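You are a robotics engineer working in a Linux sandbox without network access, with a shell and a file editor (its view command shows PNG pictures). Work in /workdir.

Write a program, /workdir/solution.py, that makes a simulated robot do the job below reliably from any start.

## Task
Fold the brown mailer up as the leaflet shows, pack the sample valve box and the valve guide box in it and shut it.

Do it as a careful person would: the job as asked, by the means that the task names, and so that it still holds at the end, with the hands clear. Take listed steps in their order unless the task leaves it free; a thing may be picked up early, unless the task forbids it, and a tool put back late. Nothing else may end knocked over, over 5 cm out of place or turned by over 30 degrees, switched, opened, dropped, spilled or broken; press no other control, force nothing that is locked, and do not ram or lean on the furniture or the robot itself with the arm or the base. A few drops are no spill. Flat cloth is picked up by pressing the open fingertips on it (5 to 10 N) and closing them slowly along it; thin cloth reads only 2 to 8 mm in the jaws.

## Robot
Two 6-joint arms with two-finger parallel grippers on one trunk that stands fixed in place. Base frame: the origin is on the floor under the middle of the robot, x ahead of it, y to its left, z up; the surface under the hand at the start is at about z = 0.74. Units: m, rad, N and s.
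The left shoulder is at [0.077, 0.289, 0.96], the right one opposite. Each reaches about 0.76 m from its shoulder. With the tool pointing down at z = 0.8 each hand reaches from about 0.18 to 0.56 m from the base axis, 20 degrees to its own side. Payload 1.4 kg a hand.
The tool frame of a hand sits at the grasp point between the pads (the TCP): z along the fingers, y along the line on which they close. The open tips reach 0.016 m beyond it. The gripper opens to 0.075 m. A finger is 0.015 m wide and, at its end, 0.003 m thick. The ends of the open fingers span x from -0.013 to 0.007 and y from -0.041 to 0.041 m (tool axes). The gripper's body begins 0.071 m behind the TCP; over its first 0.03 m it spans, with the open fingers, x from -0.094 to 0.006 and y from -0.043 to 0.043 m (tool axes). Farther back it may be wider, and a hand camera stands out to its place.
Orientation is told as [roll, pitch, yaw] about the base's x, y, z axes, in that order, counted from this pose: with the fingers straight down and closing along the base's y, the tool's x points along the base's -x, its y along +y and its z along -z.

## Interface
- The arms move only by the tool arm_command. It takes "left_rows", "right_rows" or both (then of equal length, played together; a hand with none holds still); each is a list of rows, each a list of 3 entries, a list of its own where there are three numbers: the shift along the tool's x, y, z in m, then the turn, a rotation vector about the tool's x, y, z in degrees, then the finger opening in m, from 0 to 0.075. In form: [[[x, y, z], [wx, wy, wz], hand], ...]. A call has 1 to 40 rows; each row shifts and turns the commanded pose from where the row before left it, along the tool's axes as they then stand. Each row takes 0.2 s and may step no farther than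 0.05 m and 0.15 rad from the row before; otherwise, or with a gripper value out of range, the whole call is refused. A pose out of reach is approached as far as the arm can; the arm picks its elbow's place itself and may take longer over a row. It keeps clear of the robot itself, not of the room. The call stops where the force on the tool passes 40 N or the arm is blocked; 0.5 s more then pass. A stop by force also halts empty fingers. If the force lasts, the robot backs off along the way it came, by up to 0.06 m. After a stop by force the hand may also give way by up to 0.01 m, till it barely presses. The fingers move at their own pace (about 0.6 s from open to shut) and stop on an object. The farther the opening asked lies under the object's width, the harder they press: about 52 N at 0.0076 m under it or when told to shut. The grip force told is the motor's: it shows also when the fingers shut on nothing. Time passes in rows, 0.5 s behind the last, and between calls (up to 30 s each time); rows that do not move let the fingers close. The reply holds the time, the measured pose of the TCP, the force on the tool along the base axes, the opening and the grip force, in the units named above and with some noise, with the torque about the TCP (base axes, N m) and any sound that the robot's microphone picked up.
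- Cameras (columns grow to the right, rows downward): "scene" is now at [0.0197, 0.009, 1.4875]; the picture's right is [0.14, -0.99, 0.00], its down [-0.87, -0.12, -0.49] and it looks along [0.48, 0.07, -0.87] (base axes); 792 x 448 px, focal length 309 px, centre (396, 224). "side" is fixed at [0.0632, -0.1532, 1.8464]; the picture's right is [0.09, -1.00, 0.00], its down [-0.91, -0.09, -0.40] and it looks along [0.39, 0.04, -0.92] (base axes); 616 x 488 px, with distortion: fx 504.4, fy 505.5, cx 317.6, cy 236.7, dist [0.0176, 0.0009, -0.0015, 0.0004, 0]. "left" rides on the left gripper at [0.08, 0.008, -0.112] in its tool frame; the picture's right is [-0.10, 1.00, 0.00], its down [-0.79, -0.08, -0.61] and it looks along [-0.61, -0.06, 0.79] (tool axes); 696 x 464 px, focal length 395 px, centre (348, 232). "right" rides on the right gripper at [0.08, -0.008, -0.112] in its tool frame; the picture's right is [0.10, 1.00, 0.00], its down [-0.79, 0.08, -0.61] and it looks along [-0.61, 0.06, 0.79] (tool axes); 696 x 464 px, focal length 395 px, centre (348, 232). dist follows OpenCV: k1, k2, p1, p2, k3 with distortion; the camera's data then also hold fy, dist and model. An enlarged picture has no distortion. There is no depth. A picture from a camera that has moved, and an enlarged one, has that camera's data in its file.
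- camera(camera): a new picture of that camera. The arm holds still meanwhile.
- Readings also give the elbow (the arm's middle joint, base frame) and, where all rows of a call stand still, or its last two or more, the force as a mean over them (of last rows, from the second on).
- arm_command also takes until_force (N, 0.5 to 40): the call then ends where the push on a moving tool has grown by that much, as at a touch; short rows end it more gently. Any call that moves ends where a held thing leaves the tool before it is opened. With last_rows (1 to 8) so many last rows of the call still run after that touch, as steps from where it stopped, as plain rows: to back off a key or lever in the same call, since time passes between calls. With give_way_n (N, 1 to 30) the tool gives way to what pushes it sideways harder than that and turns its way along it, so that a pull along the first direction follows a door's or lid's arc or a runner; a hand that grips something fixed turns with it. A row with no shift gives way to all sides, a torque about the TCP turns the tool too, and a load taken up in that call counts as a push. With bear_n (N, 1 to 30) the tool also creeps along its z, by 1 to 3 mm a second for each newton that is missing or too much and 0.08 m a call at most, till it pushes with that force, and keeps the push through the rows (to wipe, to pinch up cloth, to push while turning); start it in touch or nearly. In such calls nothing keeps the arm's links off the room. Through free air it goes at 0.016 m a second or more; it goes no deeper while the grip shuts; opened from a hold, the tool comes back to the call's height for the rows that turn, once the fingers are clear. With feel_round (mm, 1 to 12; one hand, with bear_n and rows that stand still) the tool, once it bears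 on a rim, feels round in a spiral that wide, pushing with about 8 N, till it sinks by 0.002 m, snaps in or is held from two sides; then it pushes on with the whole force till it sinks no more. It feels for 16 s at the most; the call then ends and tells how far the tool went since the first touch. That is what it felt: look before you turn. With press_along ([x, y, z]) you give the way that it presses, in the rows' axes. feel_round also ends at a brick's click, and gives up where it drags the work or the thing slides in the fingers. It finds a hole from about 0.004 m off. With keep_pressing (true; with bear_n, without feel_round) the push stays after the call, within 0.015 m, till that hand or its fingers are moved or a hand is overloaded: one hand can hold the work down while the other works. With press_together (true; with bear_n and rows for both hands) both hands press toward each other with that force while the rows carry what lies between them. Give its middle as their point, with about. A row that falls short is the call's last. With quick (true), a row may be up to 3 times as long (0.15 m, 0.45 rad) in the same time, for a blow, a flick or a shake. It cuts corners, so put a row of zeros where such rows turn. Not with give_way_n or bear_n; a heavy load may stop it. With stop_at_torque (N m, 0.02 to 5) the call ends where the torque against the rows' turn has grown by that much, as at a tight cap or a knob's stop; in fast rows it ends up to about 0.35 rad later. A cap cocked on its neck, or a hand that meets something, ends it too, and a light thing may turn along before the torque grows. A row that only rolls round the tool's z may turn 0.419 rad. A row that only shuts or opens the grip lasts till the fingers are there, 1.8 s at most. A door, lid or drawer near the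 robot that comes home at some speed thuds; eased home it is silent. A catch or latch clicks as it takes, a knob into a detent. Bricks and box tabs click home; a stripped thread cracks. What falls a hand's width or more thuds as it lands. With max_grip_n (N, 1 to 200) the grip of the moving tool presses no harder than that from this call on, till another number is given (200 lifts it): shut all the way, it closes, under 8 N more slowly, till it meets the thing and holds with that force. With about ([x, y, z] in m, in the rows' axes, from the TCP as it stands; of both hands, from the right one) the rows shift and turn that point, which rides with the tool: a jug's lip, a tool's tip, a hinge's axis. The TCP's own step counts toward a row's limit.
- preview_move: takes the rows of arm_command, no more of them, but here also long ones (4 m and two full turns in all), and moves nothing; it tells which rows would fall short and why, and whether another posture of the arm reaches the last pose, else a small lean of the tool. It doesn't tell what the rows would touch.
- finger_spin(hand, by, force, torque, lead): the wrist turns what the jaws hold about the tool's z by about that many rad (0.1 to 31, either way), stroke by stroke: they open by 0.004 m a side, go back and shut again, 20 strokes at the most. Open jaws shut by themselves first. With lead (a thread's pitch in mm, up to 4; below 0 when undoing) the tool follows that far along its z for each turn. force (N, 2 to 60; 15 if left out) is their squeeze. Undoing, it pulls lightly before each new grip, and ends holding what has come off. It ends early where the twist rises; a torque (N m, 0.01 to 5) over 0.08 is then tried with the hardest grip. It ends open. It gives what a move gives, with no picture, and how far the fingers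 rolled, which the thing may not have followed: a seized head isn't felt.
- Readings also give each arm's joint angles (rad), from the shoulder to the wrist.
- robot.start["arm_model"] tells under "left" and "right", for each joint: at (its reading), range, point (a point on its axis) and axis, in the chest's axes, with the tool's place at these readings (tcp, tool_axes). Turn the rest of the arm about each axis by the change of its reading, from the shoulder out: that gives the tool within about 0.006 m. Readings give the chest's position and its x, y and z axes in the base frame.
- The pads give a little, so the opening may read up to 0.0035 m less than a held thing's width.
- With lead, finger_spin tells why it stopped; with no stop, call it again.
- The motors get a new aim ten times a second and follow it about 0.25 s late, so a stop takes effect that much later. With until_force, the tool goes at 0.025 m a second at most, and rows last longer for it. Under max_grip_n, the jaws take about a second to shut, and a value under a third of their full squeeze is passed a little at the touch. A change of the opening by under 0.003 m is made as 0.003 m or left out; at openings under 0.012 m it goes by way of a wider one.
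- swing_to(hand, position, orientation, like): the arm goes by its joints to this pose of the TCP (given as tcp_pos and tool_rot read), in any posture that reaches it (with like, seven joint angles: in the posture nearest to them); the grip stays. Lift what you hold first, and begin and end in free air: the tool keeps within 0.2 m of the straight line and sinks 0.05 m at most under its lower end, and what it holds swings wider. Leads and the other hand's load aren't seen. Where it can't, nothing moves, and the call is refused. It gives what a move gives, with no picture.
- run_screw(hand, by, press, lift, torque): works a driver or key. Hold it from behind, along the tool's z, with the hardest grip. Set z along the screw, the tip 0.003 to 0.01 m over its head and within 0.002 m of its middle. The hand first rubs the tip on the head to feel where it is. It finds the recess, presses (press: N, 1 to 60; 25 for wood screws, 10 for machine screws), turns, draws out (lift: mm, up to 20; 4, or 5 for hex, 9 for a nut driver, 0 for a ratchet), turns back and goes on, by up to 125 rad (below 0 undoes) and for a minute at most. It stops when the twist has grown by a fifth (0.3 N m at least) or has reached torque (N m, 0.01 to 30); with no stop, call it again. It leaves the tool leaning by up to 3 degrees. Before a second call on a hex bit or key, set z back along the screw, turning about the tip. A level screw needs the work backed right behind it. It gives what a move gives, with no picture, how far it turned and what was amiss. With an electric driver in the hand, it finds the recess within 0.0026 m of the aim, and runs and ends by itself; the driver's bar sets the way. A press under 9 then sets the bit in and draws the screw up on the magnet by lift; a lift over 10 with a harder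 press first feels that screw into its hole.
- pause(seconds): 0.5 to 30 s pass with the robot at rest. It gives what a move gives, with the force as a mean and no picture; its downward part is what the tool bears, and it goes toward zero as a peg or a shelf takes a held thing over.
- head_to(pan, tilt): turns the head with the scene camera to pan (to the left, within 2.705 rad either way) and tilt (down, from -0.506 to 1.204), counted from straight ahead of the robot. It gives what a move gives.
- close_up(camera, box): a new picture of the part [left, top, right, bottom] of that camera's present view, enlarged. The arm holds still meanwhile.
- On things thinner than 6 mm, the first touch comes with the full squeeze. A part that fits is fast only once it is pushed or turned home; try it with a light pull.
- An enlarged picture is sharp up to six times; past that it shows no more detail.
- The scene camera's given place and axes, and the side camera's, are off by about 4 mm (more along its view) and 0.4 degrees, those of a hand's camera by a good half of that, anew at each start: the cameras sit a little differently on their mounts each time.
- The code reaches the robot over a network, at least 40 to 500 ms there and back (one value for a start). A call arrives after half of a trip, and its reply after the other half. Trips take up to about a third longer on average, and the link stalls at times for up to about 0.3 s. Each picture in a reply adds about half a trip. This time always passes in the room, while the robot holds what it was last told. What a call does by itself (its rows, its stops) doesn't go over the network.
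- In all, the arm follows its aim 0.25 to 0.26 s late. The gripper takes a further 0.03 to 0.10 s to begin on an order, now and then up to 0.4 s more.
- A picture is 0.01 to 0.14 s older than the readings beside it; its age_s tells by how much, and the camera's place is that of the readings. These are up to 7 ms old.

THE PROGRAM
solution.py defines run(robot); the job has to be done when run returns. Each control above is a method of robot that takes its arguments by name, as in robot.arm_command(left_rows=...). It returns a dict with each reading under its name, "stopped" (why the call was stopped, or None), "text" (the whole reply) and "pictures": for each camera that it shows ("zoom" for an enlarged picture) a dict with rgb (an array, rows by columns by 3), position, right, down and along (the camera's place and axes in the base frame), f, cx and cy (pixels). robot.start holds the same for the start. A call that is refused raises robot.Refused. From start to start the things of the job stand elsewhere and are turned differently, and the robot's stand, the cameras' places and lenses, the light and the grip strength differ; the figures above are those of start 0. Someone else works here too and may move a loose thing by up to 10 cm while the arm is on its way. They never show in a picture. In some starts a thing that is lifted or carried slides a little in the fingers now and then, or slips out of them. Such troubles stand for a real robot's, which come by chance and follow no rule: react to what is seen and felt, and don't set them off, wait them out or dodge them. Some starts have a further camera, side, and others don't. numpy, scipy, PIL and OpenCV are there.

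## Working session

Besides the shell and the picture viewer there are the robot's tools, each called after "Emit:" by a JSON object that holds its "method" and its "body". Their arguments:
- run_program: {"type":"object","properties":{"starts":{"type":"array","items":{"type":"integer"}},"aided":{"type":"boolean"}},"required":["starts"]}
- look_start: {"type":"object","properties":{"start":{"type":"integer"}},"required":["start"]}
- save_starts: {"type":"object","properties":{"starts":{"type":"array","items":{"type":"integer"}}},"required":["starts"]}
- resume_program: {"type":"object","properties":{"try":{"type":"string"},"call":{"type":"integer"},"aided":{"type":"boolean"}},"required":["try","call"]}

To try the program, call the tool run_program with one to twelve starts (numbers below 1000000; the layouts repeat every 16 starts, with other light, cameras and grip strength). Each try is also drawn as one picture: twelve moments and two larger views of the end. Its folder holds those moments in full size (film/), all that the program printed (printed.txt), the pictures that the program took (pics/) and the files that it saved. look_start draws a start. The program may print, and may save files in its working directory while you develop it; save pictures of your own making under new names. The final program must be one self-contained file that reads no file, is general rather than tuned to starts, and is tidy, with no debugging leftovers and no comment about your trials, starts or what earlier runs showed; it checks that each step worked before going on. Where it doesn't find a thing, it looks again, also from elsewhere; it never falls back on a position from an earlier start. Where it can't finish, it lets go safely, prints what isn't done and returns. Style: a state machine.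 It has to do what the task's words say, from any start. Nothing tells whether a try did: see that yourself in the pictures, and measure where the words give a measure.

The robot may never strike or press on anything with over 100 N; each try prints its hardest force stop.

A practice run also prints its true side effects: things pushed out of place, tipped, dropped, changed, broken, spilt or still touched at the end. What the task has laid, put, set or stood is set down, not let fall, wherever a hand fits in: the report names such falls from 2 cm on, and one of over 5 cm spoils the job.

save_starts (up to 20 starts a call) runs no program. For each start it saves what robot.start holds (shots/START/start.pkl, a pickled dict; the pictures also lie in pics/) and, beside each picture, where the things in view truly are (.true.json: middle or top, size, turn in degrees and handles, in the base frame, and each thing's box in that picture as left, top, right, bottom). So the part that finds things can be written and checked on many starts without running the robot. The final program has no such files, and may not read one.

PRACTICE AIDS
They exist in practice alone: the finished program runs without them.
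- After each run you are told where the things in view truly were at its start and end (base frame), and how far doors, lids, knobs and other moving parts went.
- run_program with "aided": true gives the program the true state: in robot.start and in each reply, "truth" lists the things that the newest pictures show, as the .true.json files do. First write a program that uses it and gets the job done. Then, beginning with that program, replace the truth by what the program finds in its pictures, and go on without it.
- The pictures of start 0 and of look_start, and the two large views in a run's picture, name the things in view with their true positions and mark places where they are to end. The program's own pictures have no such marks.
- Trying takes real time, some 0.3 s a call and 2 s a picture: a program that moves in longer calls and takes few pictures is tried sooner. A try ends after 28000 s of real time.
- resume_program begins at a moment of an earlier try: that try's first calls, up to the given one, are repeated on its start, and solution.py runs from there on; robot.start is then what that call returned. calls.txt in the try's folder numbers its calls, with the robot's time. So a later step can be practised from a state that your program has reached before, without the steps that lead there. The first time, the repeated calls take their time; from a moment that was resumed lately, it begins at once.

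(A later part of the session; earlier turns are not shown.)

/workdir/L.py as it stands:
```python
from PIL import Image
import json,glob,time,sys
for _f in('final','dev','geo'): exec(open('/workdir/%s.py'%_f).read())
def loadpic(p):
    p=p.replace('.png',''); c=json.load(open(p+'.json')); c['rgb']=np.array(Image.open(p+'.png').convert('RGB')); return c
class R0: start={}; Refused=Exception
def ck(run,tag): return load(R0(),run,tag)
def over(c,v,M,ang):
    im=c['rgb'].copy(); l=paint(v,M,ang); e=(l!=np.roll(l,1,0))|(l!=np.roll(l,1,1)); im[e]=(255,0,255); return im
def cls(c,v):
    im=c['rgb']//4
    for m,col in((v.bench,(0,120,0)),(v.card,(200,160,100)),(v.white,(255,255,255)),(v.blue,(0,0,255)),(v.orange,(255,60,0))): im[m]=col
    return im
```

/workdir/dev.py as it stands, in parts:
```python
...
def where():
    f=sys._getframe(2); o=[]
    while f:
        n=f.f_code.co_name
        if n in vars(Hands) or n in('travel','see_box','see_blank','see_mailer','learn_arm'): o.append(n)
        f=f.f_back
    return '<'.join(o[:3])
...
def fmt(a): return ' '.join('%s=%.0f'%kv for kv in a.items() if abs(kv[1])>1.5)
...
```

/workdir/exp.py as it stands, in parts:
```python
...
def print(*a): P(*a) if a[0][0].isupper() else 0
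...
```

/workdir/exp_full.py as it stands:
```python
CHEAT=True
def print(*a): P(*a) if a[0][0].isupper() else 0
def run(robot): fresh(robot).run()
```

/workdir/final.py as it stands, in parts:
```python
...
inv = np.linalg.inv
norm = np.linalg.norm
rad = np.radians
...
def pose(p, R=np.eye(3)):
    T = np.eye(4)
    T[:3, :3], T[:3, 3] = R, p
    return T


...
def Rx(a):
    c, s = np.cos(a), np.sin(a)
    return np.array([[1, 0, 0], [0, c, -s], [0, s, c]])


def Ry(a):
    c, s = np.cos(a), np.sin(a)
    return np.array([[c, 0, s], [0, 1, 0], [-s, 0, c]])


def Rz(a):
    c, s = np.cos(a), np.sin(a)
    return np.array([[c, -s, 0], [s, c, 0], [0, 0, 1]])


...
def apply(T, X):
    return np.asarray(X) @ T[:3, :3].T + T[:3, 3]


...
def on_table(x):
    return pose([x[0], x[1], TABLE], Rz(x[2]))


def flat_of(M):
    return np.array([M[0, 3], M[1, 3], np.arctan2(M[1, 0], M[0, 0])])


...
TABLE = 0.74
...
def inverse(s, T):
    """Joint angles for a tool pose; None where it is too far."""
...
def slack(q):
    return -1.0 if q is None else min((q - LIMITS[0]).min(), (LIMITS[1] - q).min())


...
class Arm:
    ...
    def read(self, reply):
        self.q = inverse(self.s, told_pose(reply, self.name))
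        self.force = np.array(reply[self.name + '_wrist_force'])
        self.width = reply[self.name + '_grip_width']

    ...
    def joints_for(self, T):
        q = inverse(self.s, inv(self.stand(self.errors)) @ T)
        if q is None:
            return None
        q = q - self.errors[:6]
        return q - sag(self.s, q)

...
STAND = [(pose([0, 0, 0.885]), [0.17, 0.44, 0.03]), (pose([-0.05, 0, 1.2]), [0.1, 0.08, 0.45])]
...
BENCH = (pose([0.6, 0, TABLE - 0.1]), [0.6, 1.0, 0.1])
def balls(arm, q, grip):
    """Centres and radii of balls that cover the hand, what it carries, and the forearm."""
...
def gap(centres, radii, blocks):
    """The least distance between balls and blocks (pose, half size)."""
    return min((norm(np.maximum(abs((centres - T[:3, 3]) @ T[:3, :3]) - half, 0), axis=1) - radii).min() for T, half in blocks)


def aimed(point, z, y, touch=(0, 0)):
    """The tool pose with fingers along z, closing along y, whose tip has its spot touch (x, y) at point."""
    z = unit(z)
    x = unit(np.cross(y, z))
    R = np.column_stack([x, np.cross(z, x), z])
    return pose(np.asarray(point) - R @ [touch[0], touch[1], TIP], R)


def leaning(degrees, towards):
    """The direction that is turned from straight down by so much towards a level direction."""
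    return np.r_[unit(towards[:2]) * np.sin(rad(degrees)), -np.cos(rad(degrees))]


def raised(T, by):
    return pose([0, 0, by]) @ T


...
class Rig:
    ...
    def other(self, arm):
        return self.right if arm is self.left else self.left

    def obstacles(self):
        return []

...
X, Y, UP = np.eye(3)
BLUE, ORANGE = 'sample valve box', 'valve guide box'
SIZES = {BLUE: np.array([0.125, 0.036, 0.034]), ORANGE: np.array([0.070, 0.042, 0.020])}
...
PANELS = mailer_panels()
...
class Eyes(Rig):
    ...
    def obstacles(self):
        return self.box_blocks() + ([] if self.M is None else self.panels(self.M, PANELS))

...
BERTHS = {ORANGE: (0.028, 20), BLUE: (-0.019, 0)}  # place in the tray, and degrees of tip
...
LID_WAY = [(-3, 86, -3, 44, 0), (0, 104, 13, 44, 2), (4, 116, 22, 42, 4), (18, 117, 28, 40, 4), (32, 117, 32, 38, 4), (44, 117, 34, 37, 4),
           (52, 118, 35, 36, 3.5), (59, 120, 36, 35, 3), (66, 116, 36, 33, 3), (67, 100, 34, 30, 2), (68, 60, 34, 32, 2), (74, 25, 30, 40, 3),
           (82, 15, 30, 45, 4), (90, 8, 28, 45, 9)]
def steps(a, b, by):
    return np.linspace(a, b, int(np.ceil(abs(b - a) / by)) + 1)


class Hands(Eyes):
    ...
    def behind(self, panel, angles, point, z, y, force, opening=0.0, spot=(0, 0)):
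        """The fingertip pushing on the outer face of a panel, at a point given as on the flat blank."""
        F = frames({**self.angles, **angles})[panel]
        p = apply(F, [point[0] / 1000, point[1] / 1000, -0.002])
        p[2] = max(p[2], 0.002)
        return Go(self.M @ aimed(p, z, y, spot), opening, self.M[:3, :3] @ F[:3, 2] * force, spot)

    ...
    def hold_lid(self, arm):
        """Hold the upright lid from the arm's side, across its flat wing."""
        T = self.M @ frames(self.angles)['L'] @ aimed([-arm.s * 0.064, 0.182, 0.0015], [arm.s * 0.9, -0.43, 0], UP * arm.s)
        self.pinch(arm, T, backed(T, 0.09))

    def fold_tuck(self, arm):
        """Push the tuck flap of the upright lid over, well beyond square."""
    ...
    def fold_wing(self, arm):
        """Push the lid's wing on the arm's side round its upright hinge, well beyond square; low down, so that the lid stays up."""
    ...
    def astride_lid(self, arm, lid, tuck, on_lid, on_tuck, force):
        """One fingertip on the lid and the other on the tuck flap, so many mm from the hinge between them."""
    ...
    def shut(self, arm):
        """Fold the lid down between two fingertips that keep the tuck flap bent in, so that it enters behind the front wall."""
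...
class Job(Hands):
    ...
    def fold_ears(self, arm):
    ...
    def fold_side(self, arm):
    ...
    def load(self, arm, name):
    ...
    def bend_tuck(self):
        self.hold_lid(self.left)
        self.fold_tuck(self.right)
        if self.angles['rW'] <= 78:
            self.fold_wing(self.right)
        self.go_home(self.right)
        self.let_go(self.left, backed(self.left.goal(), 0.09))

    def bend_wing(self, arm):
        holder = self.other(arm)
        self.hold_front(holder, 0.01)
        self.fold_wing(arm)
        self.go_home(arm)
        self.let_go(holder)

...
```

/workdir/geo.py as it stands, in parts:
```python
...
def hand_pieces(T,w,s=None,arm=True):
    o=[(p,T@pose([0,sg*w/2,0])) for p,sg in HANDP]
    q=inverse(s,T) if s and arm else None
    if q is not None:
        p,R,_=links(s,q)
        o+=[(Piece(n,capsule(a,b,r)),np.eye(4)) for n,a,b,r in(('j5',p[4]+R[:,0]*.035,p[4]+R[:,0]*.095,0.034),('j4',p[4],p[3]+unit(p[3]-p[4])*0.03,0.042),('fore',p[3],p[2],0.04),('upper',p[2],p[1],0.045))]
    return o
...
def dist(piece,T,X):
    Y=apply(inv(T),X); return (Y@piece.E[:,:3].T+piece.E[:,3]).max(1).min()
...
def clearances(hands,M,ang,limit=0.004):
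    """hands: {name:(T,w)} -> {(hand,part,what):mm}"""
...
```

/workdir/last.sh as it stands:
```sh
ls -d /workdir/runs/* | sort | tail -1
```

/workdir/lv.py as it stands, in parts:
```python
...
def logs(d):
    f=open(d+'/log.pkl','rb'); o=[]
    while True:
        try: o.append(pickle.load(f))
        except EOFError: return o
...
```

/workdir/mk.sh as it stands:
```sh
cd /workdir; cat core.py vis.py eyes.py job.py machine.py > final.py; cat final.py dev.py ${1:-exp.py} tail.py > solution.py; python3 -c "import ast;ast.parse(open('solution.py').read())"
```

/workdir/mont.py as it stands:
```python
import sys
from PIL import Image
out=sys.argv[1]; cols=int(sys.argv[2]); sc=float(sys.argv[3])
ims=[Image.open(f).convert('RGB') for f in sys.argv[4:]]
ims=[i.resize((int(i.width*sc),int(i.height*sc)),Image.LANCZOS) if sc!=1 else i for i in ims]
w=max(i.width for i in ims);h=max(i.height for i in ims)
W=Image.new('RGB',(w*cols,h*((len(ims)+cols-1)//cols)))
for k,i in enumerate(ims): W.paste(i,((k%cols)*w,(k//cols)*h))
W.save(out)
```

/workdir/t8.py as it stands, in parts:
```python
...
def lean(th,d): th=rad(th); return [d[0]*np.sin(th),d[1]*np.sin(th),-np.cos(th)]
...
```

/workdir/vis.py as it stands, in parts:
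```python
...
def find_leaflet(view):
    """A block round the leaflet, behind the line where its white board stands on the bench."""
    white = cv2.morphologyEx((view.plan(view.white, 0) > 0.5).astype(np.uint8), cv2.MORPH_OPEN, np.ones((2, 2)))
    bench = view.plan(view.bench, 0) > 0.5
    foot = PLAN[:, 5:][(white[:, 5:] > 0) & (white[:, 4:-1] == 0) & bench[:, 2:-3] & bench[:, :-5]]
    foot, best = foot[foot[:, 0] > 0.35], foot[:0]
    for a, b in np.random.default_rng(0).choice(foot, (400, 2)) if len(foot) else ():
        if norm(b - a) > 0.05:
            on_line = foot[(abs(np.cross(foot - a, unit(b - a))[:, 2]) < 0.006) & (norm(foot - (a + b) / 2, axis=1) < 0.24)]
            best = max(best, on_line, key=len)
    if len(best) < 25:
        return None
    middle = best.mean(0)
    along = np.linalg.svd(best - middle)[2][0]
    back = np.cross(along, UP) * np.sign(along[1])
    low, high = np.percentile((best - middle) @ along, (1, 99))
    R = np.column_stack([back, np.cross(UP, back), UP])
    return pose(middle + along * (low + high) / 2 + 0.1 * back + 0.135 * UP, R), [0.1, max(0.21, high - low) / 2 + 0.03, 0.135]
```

```bash
cd /workdir; cat > /tmp/q.py <<'E'
exec(open('/workdir/L.py').read())
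ang={k:90 for k in PANELS}; ang.update(L=0,T=20,lW=0,rW=0)
for name,s,h in((BLUE,1,'left'),(ORANGE,-1,'right')):
  for xo,go,pitch in((0,0,0),(15,0,0),(15,10,0),(15,20,0),(25,0,0),(15,0,-8),(25,10,0)):
    o=[]
    for M in(on_table([0.37,0,rad(-90)]),on_table([0.40,0,rad(-90)]),on_table([0.40,0.015*s,rad(-90-6*s)])):
        (length,width,height),(y,tip)=SIZES[name],BERTHS[name]; edge=np.sign(tip)*width/2
        G=M@pose([s*xo/1e3,y-edge,0.003],Rx(rad(tip)))@pose([0,edge,height/2])
        R=Ry(rad(-pitch*s)); T=G@aimed(UP*(height/2-0.014)+X*s*go/1e3,R@-UP,R@Y*s*1)
        if (inv(M)@T)[0,0]*s>0: T=G@aimed(UP*(height/2-0.014)+X*s*go/1e3,R@-UP,-R@Y*s)
        c={}
        for dz in(0,0.02,0.04):
            for k,v in clearances({h:(raised(T,dz),width+0.009)},M,ang,0.02).items():
                if k[2] not in('table','base','F','B','L') and k[1]!='tip' or k[1][0]=='j': c[k[1]+'/'+k[2]]=min(v,c.get(k[1]+'/'+k[2],99))
        o.append('%s sl%.2f'%({k:v for k,v in c.items() if v<14},slack(inverse(s,T))))
    print(name[:3],xo,go,pitch,*o)
E
python3 /tmp/q.py
```

```text
sam 0 0 0 {'j5/L': 10, 'j5/T': -7, 'j4/T': 13} sl0.66 {'j5/L': 8, 'j5/T': -10, 'j5/rW': 12, 'j4/T': 13} sl0.58 {'j5/L': 3, 'j5/T': -18, 'j5/rW': 7} sl0.64
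sam 15 0 0 {'j5/T': 3, 'j4/T': 13} sl0.62 {'j5/T': 0, 'j4/T': 13} sl0.54 {'j5/L': 10, 'j5/T': -6, 'j5/rW': 13} sl0.61
sam 15 10 0 {'j5/T': 9} sl0.59 {'j5/T': 7} sl0.51 {'j5/T': 2} sl0.58
sam 15 20 0 {'finger/rFE': 11, 'finger/rBE': 12, 'finger/rO': 12, 'finger/rT': 7, 'finger/rI': 7} sl0.55 {'finger/rFE': 11, 'finger/rBE': 12, 'finger/rO': 12, 'finger/rT': 7, 'finger/rI': 7, 'j5/T': 13} sl0.47 {'finger/rFE': 11, 'finger/rBE': 12, 'finger/rO': 12, 'finger/rT': 7, 'finger/rI': 7, 'j5/T': 9} sl0.55
sam 25 0 0 {'j5/T': 9} sl0.59 {'j5/T': 7} sl0.51 {'j5/T': 2} sl0.58
sam 15 0 -8 {'finger/rBE': 13, 'finger/rO': 9, 'finger/rT': 8, 'finger/rI': 8, 'finger/rFE': 11} sl0.41 {'finger/rBE': 13, 'finger/rO': 9, 'finger/rT': 8, 'finger/rI': 8, 'finger/rFE': 11, 'j5/rW': 13} sl0.32 {'finger/rBE': 13, 'finger/rO': 9, 'finger/rT': 8, 'finger/rI': 8, 'finger/rFE': 11, 'j5/rW': 8} sl0.43
sam 25 10 0 {'finger/rFE': 11, 'finger/rBE': 12, 'finger/rO': 12, 'finger/rT': 7, 'finger/rI': 7} sl0.55 {'finger/rFE': 11, 'finger/rBE': 12, 'finger/rO': 12, 'finger/rT': 7, 'finger/rI': 7, 'j5/T': 13} sl0.47 {'finger/rFE': 11, 'finger/rBE': 12, 'finger/rO': 12, 'finger/rT': 7, 'finger/rI': 7, 'j5/T': 9} sl0.55
val 0 0 0 {'finger/lFE': 1, 'finger/lO': -1, 'finger/lT': -2, 'finger/lI': -2, 'finger/lW': 5, 'body/lFE': 8, 'body/lO': 6, 'body/lT': 7, 'body/lI': 7, 'body/lW': 13, 'j5/T': 8} sl1.02 {'finger/lFE': 1, 'finger/lO': -1, 'finger/lT': -2, 'finger/lI': -2, 'finger/lW': 5, 'body/lFE': 8, 'body/lO': 6, 'body/lT': 7, 'body/lI': 7, 'body/lW': 13, 'j5/T': 4} sl0.98 {'finger/lFE': 1, 'finger/lO': -1, 'finger/lT': -2, 'finger/lI': -2, 'finger/lW': 5, 'body/lFE': 8, 'body/lO': 6, 'body/lT': 7, 'body/lI': 7, 'body/lW': 13, 'j5/T': -5} sl1.07
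val 15 0 0 {'finger/lFE': -3, 'finger/lT': -5, 'finger/lI': -5, 'finger/lO': -3, 'finger/lW': 5, 'body/lFE': 8, 'body/lO': 6, 'body/lT': 7, 'body/lI': 7, 'body/lW': 13} sl0.98 {'finger/lFE': -3, 'finger/lT': -5, 'finger/lI': -5, 'finger/lO': -3, 'finger/lW': 5, 'body/lFE': 8, 'body/lO': 6, 'body/lT': 7, 'body/lI': 7, 'body/lW': 13} sl0.93 {'finger/lFE': -3, 'finger/lO': -3, 'finger/lT': -5, 'finger/lI': -5, 'finger/lW': 5, 'body/lFE': 8, 'body/lO': 6, 'body/lT': 7, 'body/lI': 7, 'body/lW': 13, 'j5/T': 7} sl1.03
val 15 10 0 {'finger/lFE': -5, 'finger/lO': -5, 'finger/lT': -6, 'finger/lI': -6, 'finger/lW': 5, 'body/lFE': 8, 'body/lO': 6, 'body/lT': 7, 'body/lI': 7, 'body/lW': 13} sl0.95 {'finger/lFE': -5, 'finger/lO': -5, 'finger/lT': -6, 'finger/lI': -6, 'finger/lW': 5, 'body/lFE': 8, 'body/lO': 6, 'body/lT': 7, 'body/lI': 7, 'body/lW': 13} sl0.90 {'finger/lI': -6, 'finger/lFE': -5, 'finger/lO': -5, 'finger/lT': -6, 'finger/lW': 5, 'body/lFE': 8, 'body/lO': 6, 'body/lT': 7, 'body/lI': 7, 'body/lW': 13} sl1.01
val 15 20 0 {'finger/lFE': -7, 'finger/lBE': 10, 'finger/lO': -6, 'finger/lI': -7, 'finger/lT': -7, 'finger/lW': 5, 'body/lFE': 8, 'body/lO': 6, 'body/lT': 7, 'body/lI': 7, 'body/lW': 13} sl0.92 {'finger/lFE': -7, 'finger/lBE': 10, 'finger/lO': -6, 'finger/lI': -7, 'finger/lT': -7, 'finger/lW': 5, 'body/lFE': 8, 'body/lO': 6, 'body/lT': 7, 'body/lI': 7, 'body/lW': 13} sl0.87 {'finger/lFE': -7, 'finger/lBE': 10, 'finger/lO': -6, 'finger/lI': -7, 'finger/lT': -7, 'finger/lW': 5, 'body/lFE': 8, 'body/lO': 6, 'body/lT': 7, 'body/lI': 7, 'body/lW': 13} sl0.98
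val 25 0 0 {'finger/lFE': -5, 'finger/lO': -5, 'finger/lT': -6, 'finger/lI': -6, 'finger/lW': 5, 'body/lFE': 8, 'body/lO': 6, 'body/lT': 7, 'body/lI': 7, 'body/lW': 13} sl0.95 {'finger/lFE': -5, 'finger/lO': -5, 'finger/lT': -6, 'finger/lI': -6, 'finger/lW': 5, 'body/lFE': 8, 'body/lO': 6, 'body/lT': 7, 'body/lI': 7, 'body/lW': 13} sl0.90 {'finger/lI': -6, 'finger/lFE': -5, 'finger/lO': -5, 'finger/lT': -6, 'finger/lW': 5, 'body/lFE': 8, 'body/lO': 6, 'body/lT': 7, 'body/lI': 7, 'body/lW': 13} sl1.01
val 15 0 -8 {'finger/lFE': -5, 'finger/lBE': 10, 'finger/lO': -5, 'finger/lT': -5, 'finger/lI': -5, 'finger/lW': 1, 'body/lFE': 2, 'body/lO': -1, 'body/lT': -1, 'body/lI': -1, 'body/lW': 9} sl0.76 {'finger/lFE': -5, 'finger/lBE': 10, 'finger/lO': -5, 'finger/lT': -5, 'finger/lI': -5, 'finger/lW': 1, 'body/lFE': 2, 'body/lO': -1, 'body/lT': -1, 'body/lI': -1, 'body/lW': 9} sl0.71 {'finger/lFE': -5, 'finger/lBE': 10, 'finger/lO': -5, 'finger/lT': -5, 'finger/lI': -5, 'finger/lW': 1, 'body/lFE': 2, 'body/lO': -1, 'body/lT': -1, 'body/lI': -1, 'body/lW': 9} sl0.85
val 25 10 0 {'finger/lFE': -7, 'finger/lBE': 10, 'finger/lO': -6, 'finger/lI': -7, 'finger/lT': -7, 'finger/lW': 5, 'body/lFE': 8, 'body/lO': 6, 'body/lT': 7, 'body/lI': 7, 'body/lW': 13} sl0.92 {'finger/lFE': -7, 'finger/lBE': 10, 'finger/lO': -6, 'finger/lI': -7, 'finger/lT': -7, 'finger/lW': 5, 'body/lFE': 8, 'body/lO': 6, 'body/lT': 7, 'body/lI': 7, 'body/lW': 13} sl0.87 {'finger/lFE': -7, 'finger/lBE': 10, 'finger/lO': -6, 'finger/lI': -7, 'finger/lT': -7, 'finger/lW': 5, 'body/lFE': 8, 'body/lO': 6, 'body/lT': 7, 'body/lI': 7, 'body/lW': 13} sl0.98
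```

```bash
cd /workdir; cat > /tmp/q.py <<'E'
exec(open('/workdir/lv.py').read().split("if __name__")[0])
def boxpts(B,size):
    g=np.array(list(itertools.product(*[np.linspace(-.5,.5,max(2,int(s/0.006))) for s in size])))*size
    return apply(B,g)
PK={BLUE:(0.53,0.44),ORANGE:(0.39,-0.47)}
for run in ('1','3','4','5','7','9'):
    E=logs('/workdir/runs/058_start'+run); best={}
    for name,h,s in((BLUE,'left',1),(ORANGE,'right',-1)):
        p=PK[name]; B=pose([*p,TABLE+SIZES[name][2]/2],Rz(np.arctan2(p[1]-0.3*s,p[0]-0.06))); X_=boxpts(B,SIZES[name])
        for e in E:
            if any(k in e['tag'] for k in('carry','take_box','set_down','learn','travel')) or e['n']<100: continue
            T,w=e['hands'][h][:2]
            if norm(T[:2,3]-p)>0.3: continue
            d=min(dist(pc,U,X_) for pc,U in hand_pieces(T,w,s))
            if d<best.get(name,(9,))[0]: best[name]=(round(d,3),e['n'],e['tag'][:18],T[:3,0].round(1))
    print(run,best)
    for e in E:
        if e['tag'].startswith('take_box') and e['hands']['left'][1]<0.05 and e['hands']['left'][4]>5: T=e['hands']['left'][0]; print('    blue pick',e['n'],T[:3,3],'z',T[:3,2].round(2),'x',T[:3,0].round(2))
E
python3 /tmp/q.py
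```

```text
1 {'sample valve box': (np.float64(-0.006), 226, 'press<wedge<raise_', array([-1.,  0., -0.])), 'valve guide box': (np.float64(0.057), 311, 'press<wedge<raise_', array([-1., -0., -0.]))}
    blue pick 59 [0.261 0.323 0.778] z [-0.22 -0.13 -0.97] x [-0.84 -0.47  0.26]
    blue pick 401 [0.534 0.41  0.77 ] z [-0.   -0.01 -1.  ] x [ 0.    1.   -0.01]
3 {'sample valve box': (np.float64(-0.01), 240, 'press<wedge<raise_', array([-1. ,  0.1, -0. ])), 'valve guide box': (np.float64(0.058), 313, 'press<wedge<raise_', array([-1., -0., -0.]))}
    blue pick 56 [0.532 0.306 0.769] z [-0.01 -0.01 -1.  ] x [-0.59  0.8  -0.  ]
    blue pick 403 [0.528 0.44  0.772] z [ 0. -0. -1.] x [ 0.39 -0.92  0.01]
4 {'sample valve box': (np.float64(-0.009), 234, 'press<wedge<raise_', array([-1.,  0., -0.])), 'valve guide box': (np.float64(0.056), 322, 'press<wedge<raise_', array([-1., -0., -0.]))}
    blue pick 58 [0.662 0.146 0.771] z [ 0.66 -0.24 -0.71] x [-0.67  0.24 -0.7 ]
    blue pick 416 [0.527 0.44  0.775] z [ 0.27 -0.   -0.96] x [-0.96  0.01 -0.27]
    blue pick 447 [0.524 0.439 0.774] z [ 0.26  0.   -0.97] x [-0.97  0.   -0.26]
    blue pick 477 [0.52  0.437 0.775] z [ 0.27  0.01 -0.96] x [-0.96 -0.   -0.27]
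    blue pick 516 [0.444 0.378 0.772] z [-0.01 -0.   -1.  ] x [-1.   -0.03  0.01]
5 {'sample valve box': (np.float64(-0.01), 220, 'press<wedge<raise_', array([-1. ,  0.1, -0. ])), 'valve guide box': (np.float64(0.06), 299, 'press<wedge<raise_', array([-1., -0., -0.]))}
    blue pick 58 [0.256 0.084 0.775] z [ 0.01 -0.   -1.  ] x [-0.29 -0.96 -0.  ]
    blue pick 384 [0.528 0.44  0.769] z [-0.01 -0.01 -1.  ] x [-0.   -1.    0.01]
    blue pick 412 [0.529 0.439 0.77 ] z [-0.01 -0.01 -1.  ] x [-0.01 -1.    0.01]
7 {'sample valve box': (np.float64(-0.012), 246, 'press<wedge<raise_', array([-1. ,  0.1,  0. ])), 'valve guide box': (np.float64(0.057), 323, 'press<wedge<raise_', array([-1., -0.,  0.]))}
    blue pick 56 [0.392 0.44  0.773] z [-0. -0. -1.] x [-0.48 -0.88  0.  ]
    blue pick 403 [0.529 0.437 0.776] z [-0.  0. -1.] x [0. 1. 0.]
9 {'sample valve box': (np.float64(-0.005), 258, 'press<wedge<raise_', array([-1. ,  0.1, -0. ])), 'valve guide box': (np.float64(0.056), 348, 'press<wedge<raise_', array([-1.,  0., -0.]))}
    blue pick 57 [0.425 0.356 0.774] z [-0. -0. -1.] x [ 0.33 -0.94  0.  ]
    blue pick 446 [0.532 0.408 0.776] z [-0.01 -0.   -1.  ] x [-0.01  1.   -0.  ]
```

```bash
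cd /workdir; cat > /tmp/q.py <<'E'
exec(open('/workdir/L.py').read())
def diag(g,arm,T,grip):
    q=arm.joints_for(T); print('slack',slack(q),q)
    if q is None: return
    o=g.other(arm); c,r=balls(arm,q,grip); oc,orr=balls(o,o.q,o.width)
    print(' bench',gap(c,r,[BENCH]),'leaf',gap(c,r,[g.leaflet]),'obst',gap(c,r,g.obstacles()),'other',(norm(c[:,None]-oc,axis=2)-r[:,None]-orr).min(),'stand',gap(c[:-1],r[:-1],STAND))
import types
for run,tag,fn in(('058_start1',415,'tuck'),('058_start4',597,'shut'),('058_start3',417,'tuck'),('058_start3',482,'shut')):
    R0.start={'truth':[]}; g=ck(run,tag); print(run,flat_of(g.M),fmt(g.angles))
    if fn=='tuck':
        arm=g.right; side=1
        way=[g.behind('T',{'T':a},(side*15,273),leaning(35,-side*X),-side*Y,1,spot=(0.004,0)) for a in steps(0,124,4)]
        diag(g,arm,raised(way[0].pose,0.05),0); print([round(slack(arm.joints_for(w.pose)),2) for w in way[::4]])
    else:
        arm=g.left; way=[g.astride_lid(arm,*row) for row in LID_WAY]; diag(g,arm,raised(way[0].pose,0.025),way[0].grip); print([round(slack(arm.joints_for(w.pose)),2) for w in way])
E
python3 /tmp/q.py
```

```text
058_start1 [ 0.391  0.003 -1.585] F=89 B=89 T=17 rFE=90 rBE=90 rO=90 rT=90 rI=89 lFE=90 lBE=90 lO=90 lT=90 lI=89
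slack -1.0 None
[np.float64(0.32), np.float64(0.38), np.float64(0.44), np.float64(0.5), np.float64(0.56), np.float64(0.61), np.float64(0.66), np.float64(0.7)]
058_start4 [ 0.406 -0.006 -1.655] F=89 B=89 T=75 rFE=90 rBE=90 rO=90 rT=90 rI=90 rW=97 lFE=90 lBE=90 lO=90 lT=90 lI=89 lW=91
slack -1.0 None
[np.float64(0.08), np.float64(0.2), np.float64(0.33), np.float64(0.57), np.float64(0.82), np.float64(1.09), np.float64(1.05), np.float64(0.93), np.float64(0.86), np.float64(0.96), np.float64(1.01), np.float64(0.84), np.float64(0.95), np.float64(1.1)]
058_start3 [ 0.385  0.004 -1.552] F=89 B=89 T=18 rFE=90 rBE=90 rO=90 rT=86 rI=94 lFE=90 lBE=90 lO=90 lT=90 lI=89
slack 0.2341514744542088 [ 0.526  0.649  0.807  1.302  1.02  -0.964]
 bench 0.2729290021596035 leaf 0.14595305429821256 obst 0.04860266554415918 other 0.39760449685471405 stand 0.194101670656541
[np.float64(0.48), np.float64(0.52), np.float64(0.57), np.float64(0.62), np.float64(0.67), np.float64(0.73), np.float64(0.78), np.float64(0.82)]
058_start3 [ 0.384  0.002 -1.552] F=89 B=89 T=74 rFE=90 rBE=90 rO=90 rT=86 rI=94 rW=96 lFE=90 lBE=90 lO=90 lT=90 lI=89 lW=95
slack 0.13258579253180902 [ 0.58   0.785  0.798  1.403  1.182 -0.97 ]
 bench 0.20683342515923706 leaf 0.1487473978921466 obst 0.02288948806980182 other 0.38745778300016154 stand 0.1906436762730912
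[np.float64(0.25), np.float64(0.34), np.float64(0.44), np.float64(0.65), np.float64(0.87), np.float64(1.12), np.float64(1.01), np.float64(0.9), np.float64(0.84), np.float64(0.93), np.float64(1.06), np.float64(0.91), np.float64(1.02), np.float64(1.07)]
```

```bash
cd /workdir; cat > rt.py <<'E'
# reach test: min joint slack and room to stand/leaflet per operation, over calibrated arms and tray offsets
exec(open('/workdir/L.py').read())
R0.start={'truth':[]}
CK=[('058_start%d'%s) for s in(1,3,4,5,7,9)]+['055_start0','055_start2','055_start8']
def last_ck(run): return max(int(p.split('_')[-1][:-4]) for p in glob.glob('/workdir/runs/%s/st_*.pkl'%run))
class Rec(Dev):
    def note(g,a,T,grip=0):
        q=a.joints_for(T); s=slack(q); g.sl=min(g.sl,s)
        if q is not None: c,r=balls(a,q,grip); g.rm=min(g.rm,gap(c[:-1],r[:-1],STAND)); g.lf=min(g.lf,gap(c,r,[g.leaflet])); a.aim=a.q=q
    def travel(g,a,T,grip=None): g.note(a,T)
    def move(g,plans,*a,**k):
        for arm,p in plans.items():
            for go in p: g.note(arm,go.pose if isinstance(go,Go) else go)
    def settle(g,*a,**k): pass
    def pause(g,s): pass
    def go_home(g,*a): pass
    def wedge(g,arm,T,out): g.note(arm,raised(pose(g.M[:3,:3]@out*0.04)@T,0.04)); g.note(arm,T)
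    def push_round(g,arm,way,free): g.move({arm:way})
UPA={k:90 for k in PANELS}; UPA.update(L=0,T=18,lW=0,rW=0,base=0); EAR=dict(dict.fromkeys(PANELS,0),F=86,B=80,T=18); SD=dict(EAR,lFE=90,rFE=90,lBE=90,rBE=90)
OPS={'earR':(EAR,lambda g:g.fold_ears(g.right)),'earL':(EAR,lambda g:g.fold_ears(g.left)),'sideR':(SD,lambda g:g.fold_side(g.right)),'sideL':(SD,lambda g:g.fold_side(g.left)),
     'tuck':(UPA,lambda g:g.bend_tuck()),'wingL':(dict(UPA,T=75),lambda g:g.bend_wing(g.left)),'shut':(dict(UPA,T=75),lambda g:g.shut(g.left))}
GS=[ck(r,last_ck(r)) for r in CK]
def test(M,ops=OPS):
    o=[]
    for k,(an,f) in ops.items():
        sl=rm=lf=9
        for g in GS:
            g.__class__=Rec; g.M=M; g.angles=dict(an); g.sl=g.rm=g.lf=9
            try: f(g)
            except Stuck as e: g.sl=-2
            sl,rm,lf=min(sl,g.sl),min(rm,g.rm),min(lf,g.lf)
        o.append('%s %.2f/%d/%d'%(k,sl,rm*1e3,lf*1e3))
    return ' '.join(o)
if __name__=='__main__':
    for x,y,a in eval(sys.argv[1]): print(x,y,a,test(on_table([x/1e3,y/1e3,rad(a)])))
E
python3 rt.py "[(x,0,-90) for x in (340,350,360,370,380,390,400)]+[(370,20,-90),(370,-20,-90),(370,0,-84),(370,0,-96)]"
```

```text
340 0 -90 earR 0.13/-15/19 earL 0.11/-15/191 sideR 0.48/-14/-42 sideL 0.47/-14/178 tuck 0.06/20/-9 wingL 0.27/20/210 shut 0.27/33/152
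350 0 -90 earR 0.17/-5/9 earL 0.15/-5/180 sideR 0.49/-4/-42 sideL 0.47/-4/172 tuck 0.07/30/-18 wingL 0.31/30/199 shut 0.23/43/143
360 0 -90 earR 0.21/4/0 earL 0.20/4/169 sideR 0.49/5/-42 sideL 0.47/5/166 tuck 0.08/40/-28 wingL 0.35/40/188 shut 0.20/53/135
370 0 -90 earR 0.26/14/-9 earL 0.24/14/159 sideR 0.49/15/-42 sideL 0.47/15/159 tuck 0.09/50/-37 wingL 0.39/50/177 shut 0.16/63/126
380 0 -90 earR 0.30/24/-19 earL 0.28/24/148 sideR 0.49/25/-42 sideL 0.47/25/152 tuck 0.08/60/-42 wingL 0.43/60/167 shut 0.11/73/118
390 0 -90 earR 0.34/34/-28 earL 0.32/34/138 sideR 0.49/36/-43 sideL 0.47/36/146 tuck -0.03/70/-42 wingL 0.44/70/156 shut 0.05/81/108
400 0 -90 earR 0.38/44/-38 earL 0.37/44/128 sideR 0.49/46/-44 sideL 0.47/46/137 tuck -1.00/80/-42 wingL 0.44/80/146 shut -0.05/89/99
370 20 -90 earR 0.26/14/-1 earL 0.25/14/168 sideR 0.51/15/-42 sideL 0.45/16/174 tuck 0.12/50/-29 wingL 0.36/50/186 shut 0.18/63/129
370 -20 -90 earR 0.26/14/-17 earL 0.24/14/150 sideR 0.48/16/-42 sideL 0.48/15/144 tuck -0.02/50/-42 wingL 0.42/50/168 shut 0.12/63/121
370 0 -84 earR 0.36/30/-39 earL 0.12/0/136 sideR 0.45/24/-44 sideL 0.49/3/147 tuck -0.12/61/-42 wingL 0.31/38/158 shut 0.24/62/128
370 0 -96 earR 0.13/0/22 earL 0.34/30/173 sideR 0.52/3/-42 sideL 0.45/24/139 tuck 0.27/38/-3 wingL 0.42/61/175 shut 0.06/62/120
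```

```bash
cd /workdir; cat > /tmp/q.py <<'E'
exec(open('/workdir/rt.py').read().split("if __name__")[0])
for r,g in zip(CK,GS): print(r,flat_of(g.leaflet[0]),g.leaflet[1],g.right.errors[:9])
ALL=GS
for i,r in enumerate(CK):
    GS=[ALL[i]]; print(r,test(on_table([0.37,0,rad(-90)]),{k:OPS[k] for k in('earR','sideR','tuck')}),
      test(on_table([0.37,0,rad(-90)]),{'hl':(UPA,lambda g:g.hold_lid(g.left)),'ft':(UPA,lambda g:g.fold_tuck(g.right)),'wR':(dict(UPA,T=75),lambda g:g.fold_wing(g.right))}))
E
python3 /tmp/q.py
```

```text
058_start1 [ 0.699 -0.399 -0.241] [0.1, np.float64(0.23652744034771137), 0.135] [-0.015  0.004 -0.005 -0.027 -0.002  0.01  -0.019 -0.002 -0.001]
058_start3 [ 0.689 -0.317 -0.174] [0.1, np.float64(0.23400364872643378), 0.135] [ 0.005 -0.005  0.     0.04   0.02  -0.003  0.01   0.001 -0.002]
058_start4 [ 0.806 -0.427 -0.312] [0.1, np.float64(0.23819993413179308), 0.135] [-0.005 -0.     0.002 -0.051 -0.    -0.055 -0.007 -0.001  0.002]
058_start5 [ 0.701 -0.389 -0.162] [0.1, np.float64(0.24076514725422335), 0.135] [ 0.004 -0.     0.003  0.024  0.006 -0.03   0.007  0.    -0.002]
058_start7 [ 0.684 -0.292 -0.323] [0.1, np.float64(0.23649603966295876), 0.135] [-0.008 -0.005 -0.003 -0.016 -0.021 -0.006 -0.005  0.007 -0.002]
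058_start9 [ 0.654 -0.341 -0.299] [0.1, np.float64(0.2324009748730182), 0.135] [-0.007  0.008  0.006 -0.052 -0.031 -0.076 -0.012  0.005  0.002]
055_start0 [ 0.797 -0.461 -0.115] [0.1, np.float64(0.23697661585126764), 0.135] [ 0.008 -0.004  0.003  0.064  0.011 -0.017  0.016  0.    -0.003]
055_start2 [ 0.818 -0.333 -0.212] [0.1, np.float64(0.23773973260716633), 0.135] [-0.002  0.007  0.008  0.033 -0.018 -0.015  0.016 -0.    -0.001]
055_start8 [ 0.646 -0.253 -0.287] [0.1, np.float64(0.23426006709736577), 0.135] [-0.013  0.002 -0.01  -0.014 -0.045 -0.007 -0.003 -0.001 -0.001]
058_start1 earR 0.39/14/80 sideR 0.52/15/7 tuck 0.15/50/53 hl 0.20/168/304 ft 0.15/140/189 wR 0.49/50/53
058_start3 earR 0.28/14/53 sideR 0.49/15/-18 tuck 0.20/50/27 hl 0.20/169/235 ft 0.33/148/150 wR 0.42/50/27
058_start4 earR 0.35/14/192 sideR 0.52/15/119 tuck 0.18/50/164 hl 0.18/171/418 ft 0.19/144/309 wR 0.49/50/164
058_start5 earR 0.29/14/76 sideR 0.51/15/4 tuck 0.22/50/50 hl 0.22/171/285 ft 0.30/147/175 wR 0.44/50/50
058_start7 earR 0.34/14/34 sideR 0.53/15/-38 tuck 0.10/50/5 hl 0.10/168/245 ft 0.22/140/153 wR 0.47/50/5
058_start9 earR 0.38/14/21 sideR 0.54/15/-42 tuck 0.13/50/-7 hl 0.13/166/244 ft 0.17/139/137 wR 0.51/50/-7
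055_start0 earR 0.26/14/177 sideR 0.51/15/106 tuck 0.12/50/152 hl 0.12/171/400 ft 0.36/151/270 wR 0.40/50/152
055_start2 earR 0.26/14/181 sideR 0.53/15/108 tuck 0.12/50/154 hl 0.12/175/357 ft 0.34/148/285 wR 0.41/50/154
055_start8 earR 0.32/14/-9 sideR 0.56/15/-42 tuck 0.09/50/-37 hl 0.09/168/185 ft 0.23/144/104 wR 0.47/50/-37
```

```bash
cd /workdir; cat > /tmp/q.py <<'E'
exec(open('/workdir/lv.py').read().split("if __name__")[0])
for n in list(range(16)):
    o={}
    for p in glob.glob('/workdir/shots/%d/pics/*.true.json'%n):
        t=json.load(open(p)); t=t if isinstance(t,list) else t['things']
        for x in t:
            if 'leaf' in x['name']: o=x
    print(n,{k:v for k,v in o.items() if k not in('name','box')})
E
python3 /tmp/q.py | cut -c1-200; python3 mont.py /tmp/a.png 2 0.8 $(ls shots/9/pics/000_side.png shots/8/pics/000_side.png shots/10/pics/000_side.png shots/3/pics/000_side.png 2>/dev/null) $(ls runs/058_start9/film/*.png | sed -n '10,11p')
```

```text
0 {}
1 {}
2 {}
3 {'centre': [0.682, -0.322, 0.873], 'size': [0.42, 0.193, 0.265], 'yaw': -100.0, 'tilt': 0, 'foot_top_z': [0.74, 1.005]}
4 {}
5 {}
6 {}
7 {}
8 {}
9 {}
10 {}
11 {}
12 {}
13 {}
14 {}
15 {}
```

View /tmp/a.png

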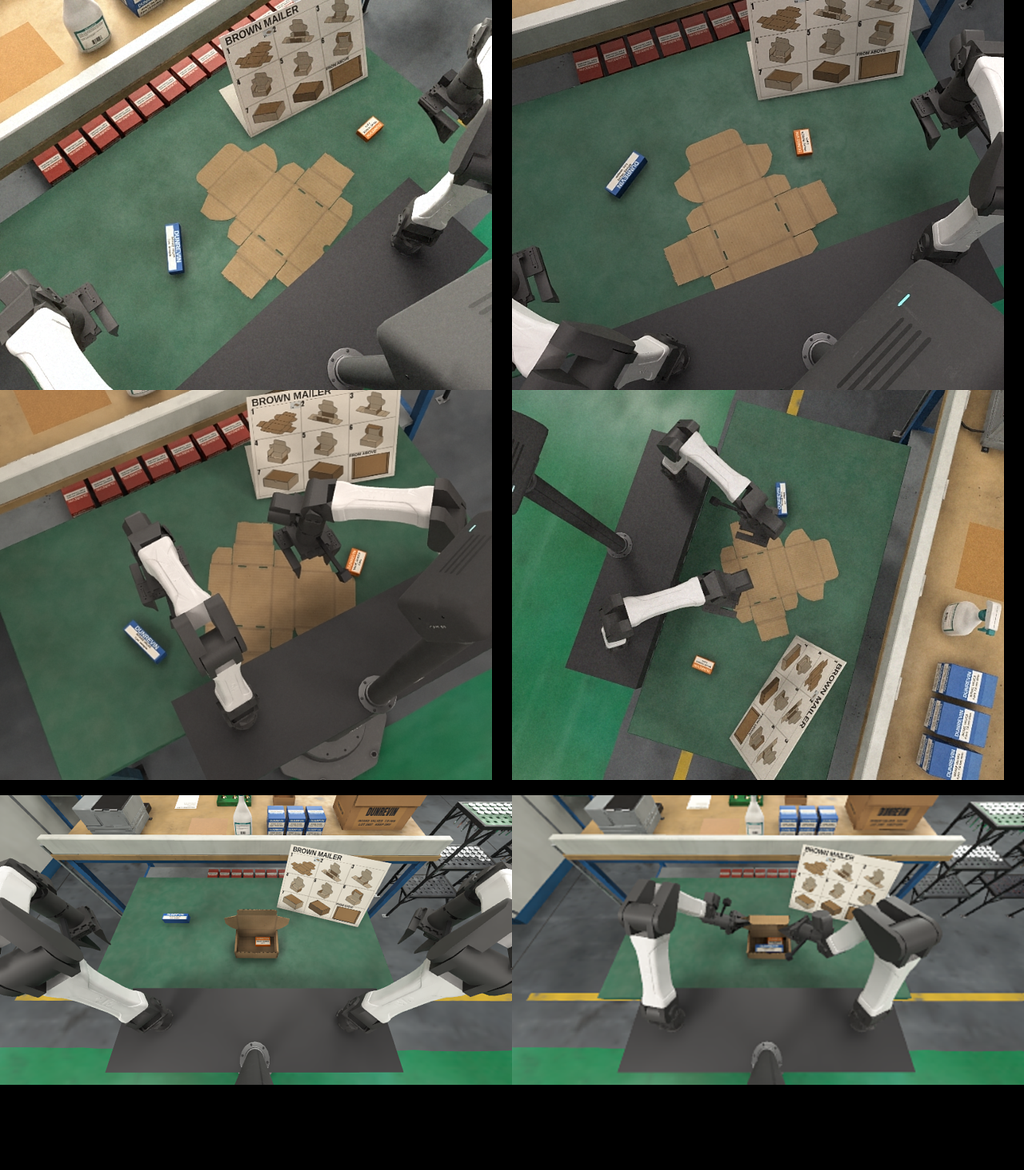

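```bash
cd /workdir; python3 - <<'E'
s=open('vis.py').read()
old=s[s.index("    R = np.column_stack([back, np.cross(UP, back), UP])"):]
new='''    R = np.column_stack([back, np.cross(UP, back), UP]) @ Ry(rad(25))
    return pose(middle + along * (low + high) / 2 + R @ [0.06, 0, 0.15], R), [0.065, max(0.21, high - low) / 2 + 0.025, 0.155]
'''
s=s.replace(old,new).replace('"""A block round the leaflet, behind the line where its white board stands on the bench."""','"""A block round the leaflet, which leans back from the line where its white board stands on the bench."""')
open('vis.py','w').write(s)
s=open('rt.py').read()
s=s.replace("def test(","""def lean(L):
    T,h=L
    if abs(T[2,2])<0.99: return L
    R=T[:3,:3]@Ry(rad(25)); return pose(apply(T,[-0.1,0,-0.135])+R@[0.06,0,0.15],R),[0.065,h[1]-0.005,0.155]
for g in GS: g.leaflet=lean(g.leaflet)
def test(""").replace("g.lf=min(g.lf,gap(c,r,[g.leaflet]))","g.lf,g.who=min((g.lf,getattr(g,'who','')),(gap(c,r,[g.leaflet]),where()+str(np.argmin([gap(c[i:i+1],r[i:i+1],[g.leaflet]) for i in range(len(r))]))))")
open('rt.py','w').write(s)
E
sh mk.sh exp_full.py; cat > /tmp/q.py <<'E'
exec(open('/workdir/rt.py').read().split("if __name__")[0])
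ALL=GS
ALL[0].leaflet=lean((pose([0.611,-0.474,0.873],Rz(rad(-13))),[0.1,0.24,0.135]))
for i in(0,1,4,5,8):
    GS=[ALL[i]]
    print(CK[i],*[test(on_table([0.372,0,rad(-90)]),{k:OPS[k]})+' '+ALL[i].who for k in('earR','sideR','tuck')])
E
python3 /tmp/q.py
```

```text
058_start1 earR 0.40/16/58 fold_ear9 sideR 0.52/17/23 travel<stand_back9 tuck 0.13/52/68 travel<fold_wing9
058_start3 earR 0.29/16/92 fold_ear9 sideR 0.49/17/58 travel<stand_back9 tuck 0.20/52/104 travel<fold_wing9
058_start7 earR 0.35/16/83 travel<fold_ear9 sideR 0.53/17/44 travel<stand_back14 tuck 0.10/52/88 travel<fold_wing14
058_start9 earR 0.39/16/71 travel<fold_ear9 sideR 0.54/18/33 travel<stand_back14 tuck 0.13/52/77 travel<fold_wing14
055_start8 earR 0.33/16/41 travel<fold_ear9 sideR 0.56/17/5 travel<stand_back14 tuck 0.09/52/49 travel<fold_wing14
```

```bash
cd /workdir; python3 lv.py 058_9 174 183 F r; echo;  python3 lv.py 058_9 186 195 F r | tail -6; echo; python3 lv.py 058_9 211 222 F r; echo; python3 lv.py 058_4 179 187 F r; echo; python3 lv.py 058_7 226 234 F r
```

```text
175 press<c F=0 M 0,0,0 
176 press<c F=0 M 0,0,0 
177 press<c F=0 M 0,0,0 
178 crease F=0 M 0,0,0 
179 crease F=0 M 0,0,0 
180 crease F=0 M 0,0,0 
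181 crease F=0 M 0,0,0 
182 crease F=0 M 0,0,0 
183 crease F=0 M 0,1,0 

190 press<c F=0 M 0,0,0 
191 crease F=0 M 0,0,0 
192 crease F=0 M 0,0,0 
193 crease F=0 M 0,-1,0 
194 crease F=0 M 0,-1,0 
195 crease F=0 M 0,-1,0 

212 press<c F=0 M 0,0,0 
213 press<c F=0 M 0,0,0 
214 press<c F=0 M 0,0,0 
215 press<c F=0 M 0,0,0 
216 press<c F=0 M 0,0,0 
217 crease F=-0 M 0,0,0 
218 crease F=-0 M 0,0,0 
219 crease F=0 M 0,0,0 
220 crease F=42 M 0,0,0 
221 crease F=17 M 0,0,0 
222 crease F=17 M 0,1,0 

180 press<c F=0 M 0,0,0 
181 press<c F=0 M 0,0,0 
182 crease F=0 M 0,0,0 
183 crease F=0 M 0,0,0 
184 crease F=0 M 0,-2,0 
185 crease F=14 M 0,-2,0 
186 crease F=14 M 0,-2,0 
187 crease F=14 M 0,-2,0 

227 press<p R(184,1,13) e-2,1,2 F1,-1,1 w29.9/0 F=85 M 0,0,0 
228 press<p R(183,-1,8) e-3,-1,-2 F0,0,1 w29.9/0 F=85 M 0,0,0 
229 press<p R(184,0,7) e-2,0,-3 F-4,-3,1 w29.9/0 F=85 M 1,0,0 
230 press<p R(189,2,11) e3,2,1 F1,2,-2 w29.9/0 F=85 M 1,0,0 
231 press<p R(188,6,9) e2,6,6 F1,-1,0 w29.9/0 F=85 M 1,1,1 
232 withdra R(188,4,8) e0,-2,-1 F1,1,1 w42.0/0 F=85 M 1,1,1 
233 withdra R(183,-40,63) e-5,-5,-10 F3,1,0 w42.0/0 F=85 M 0,0,0 
```

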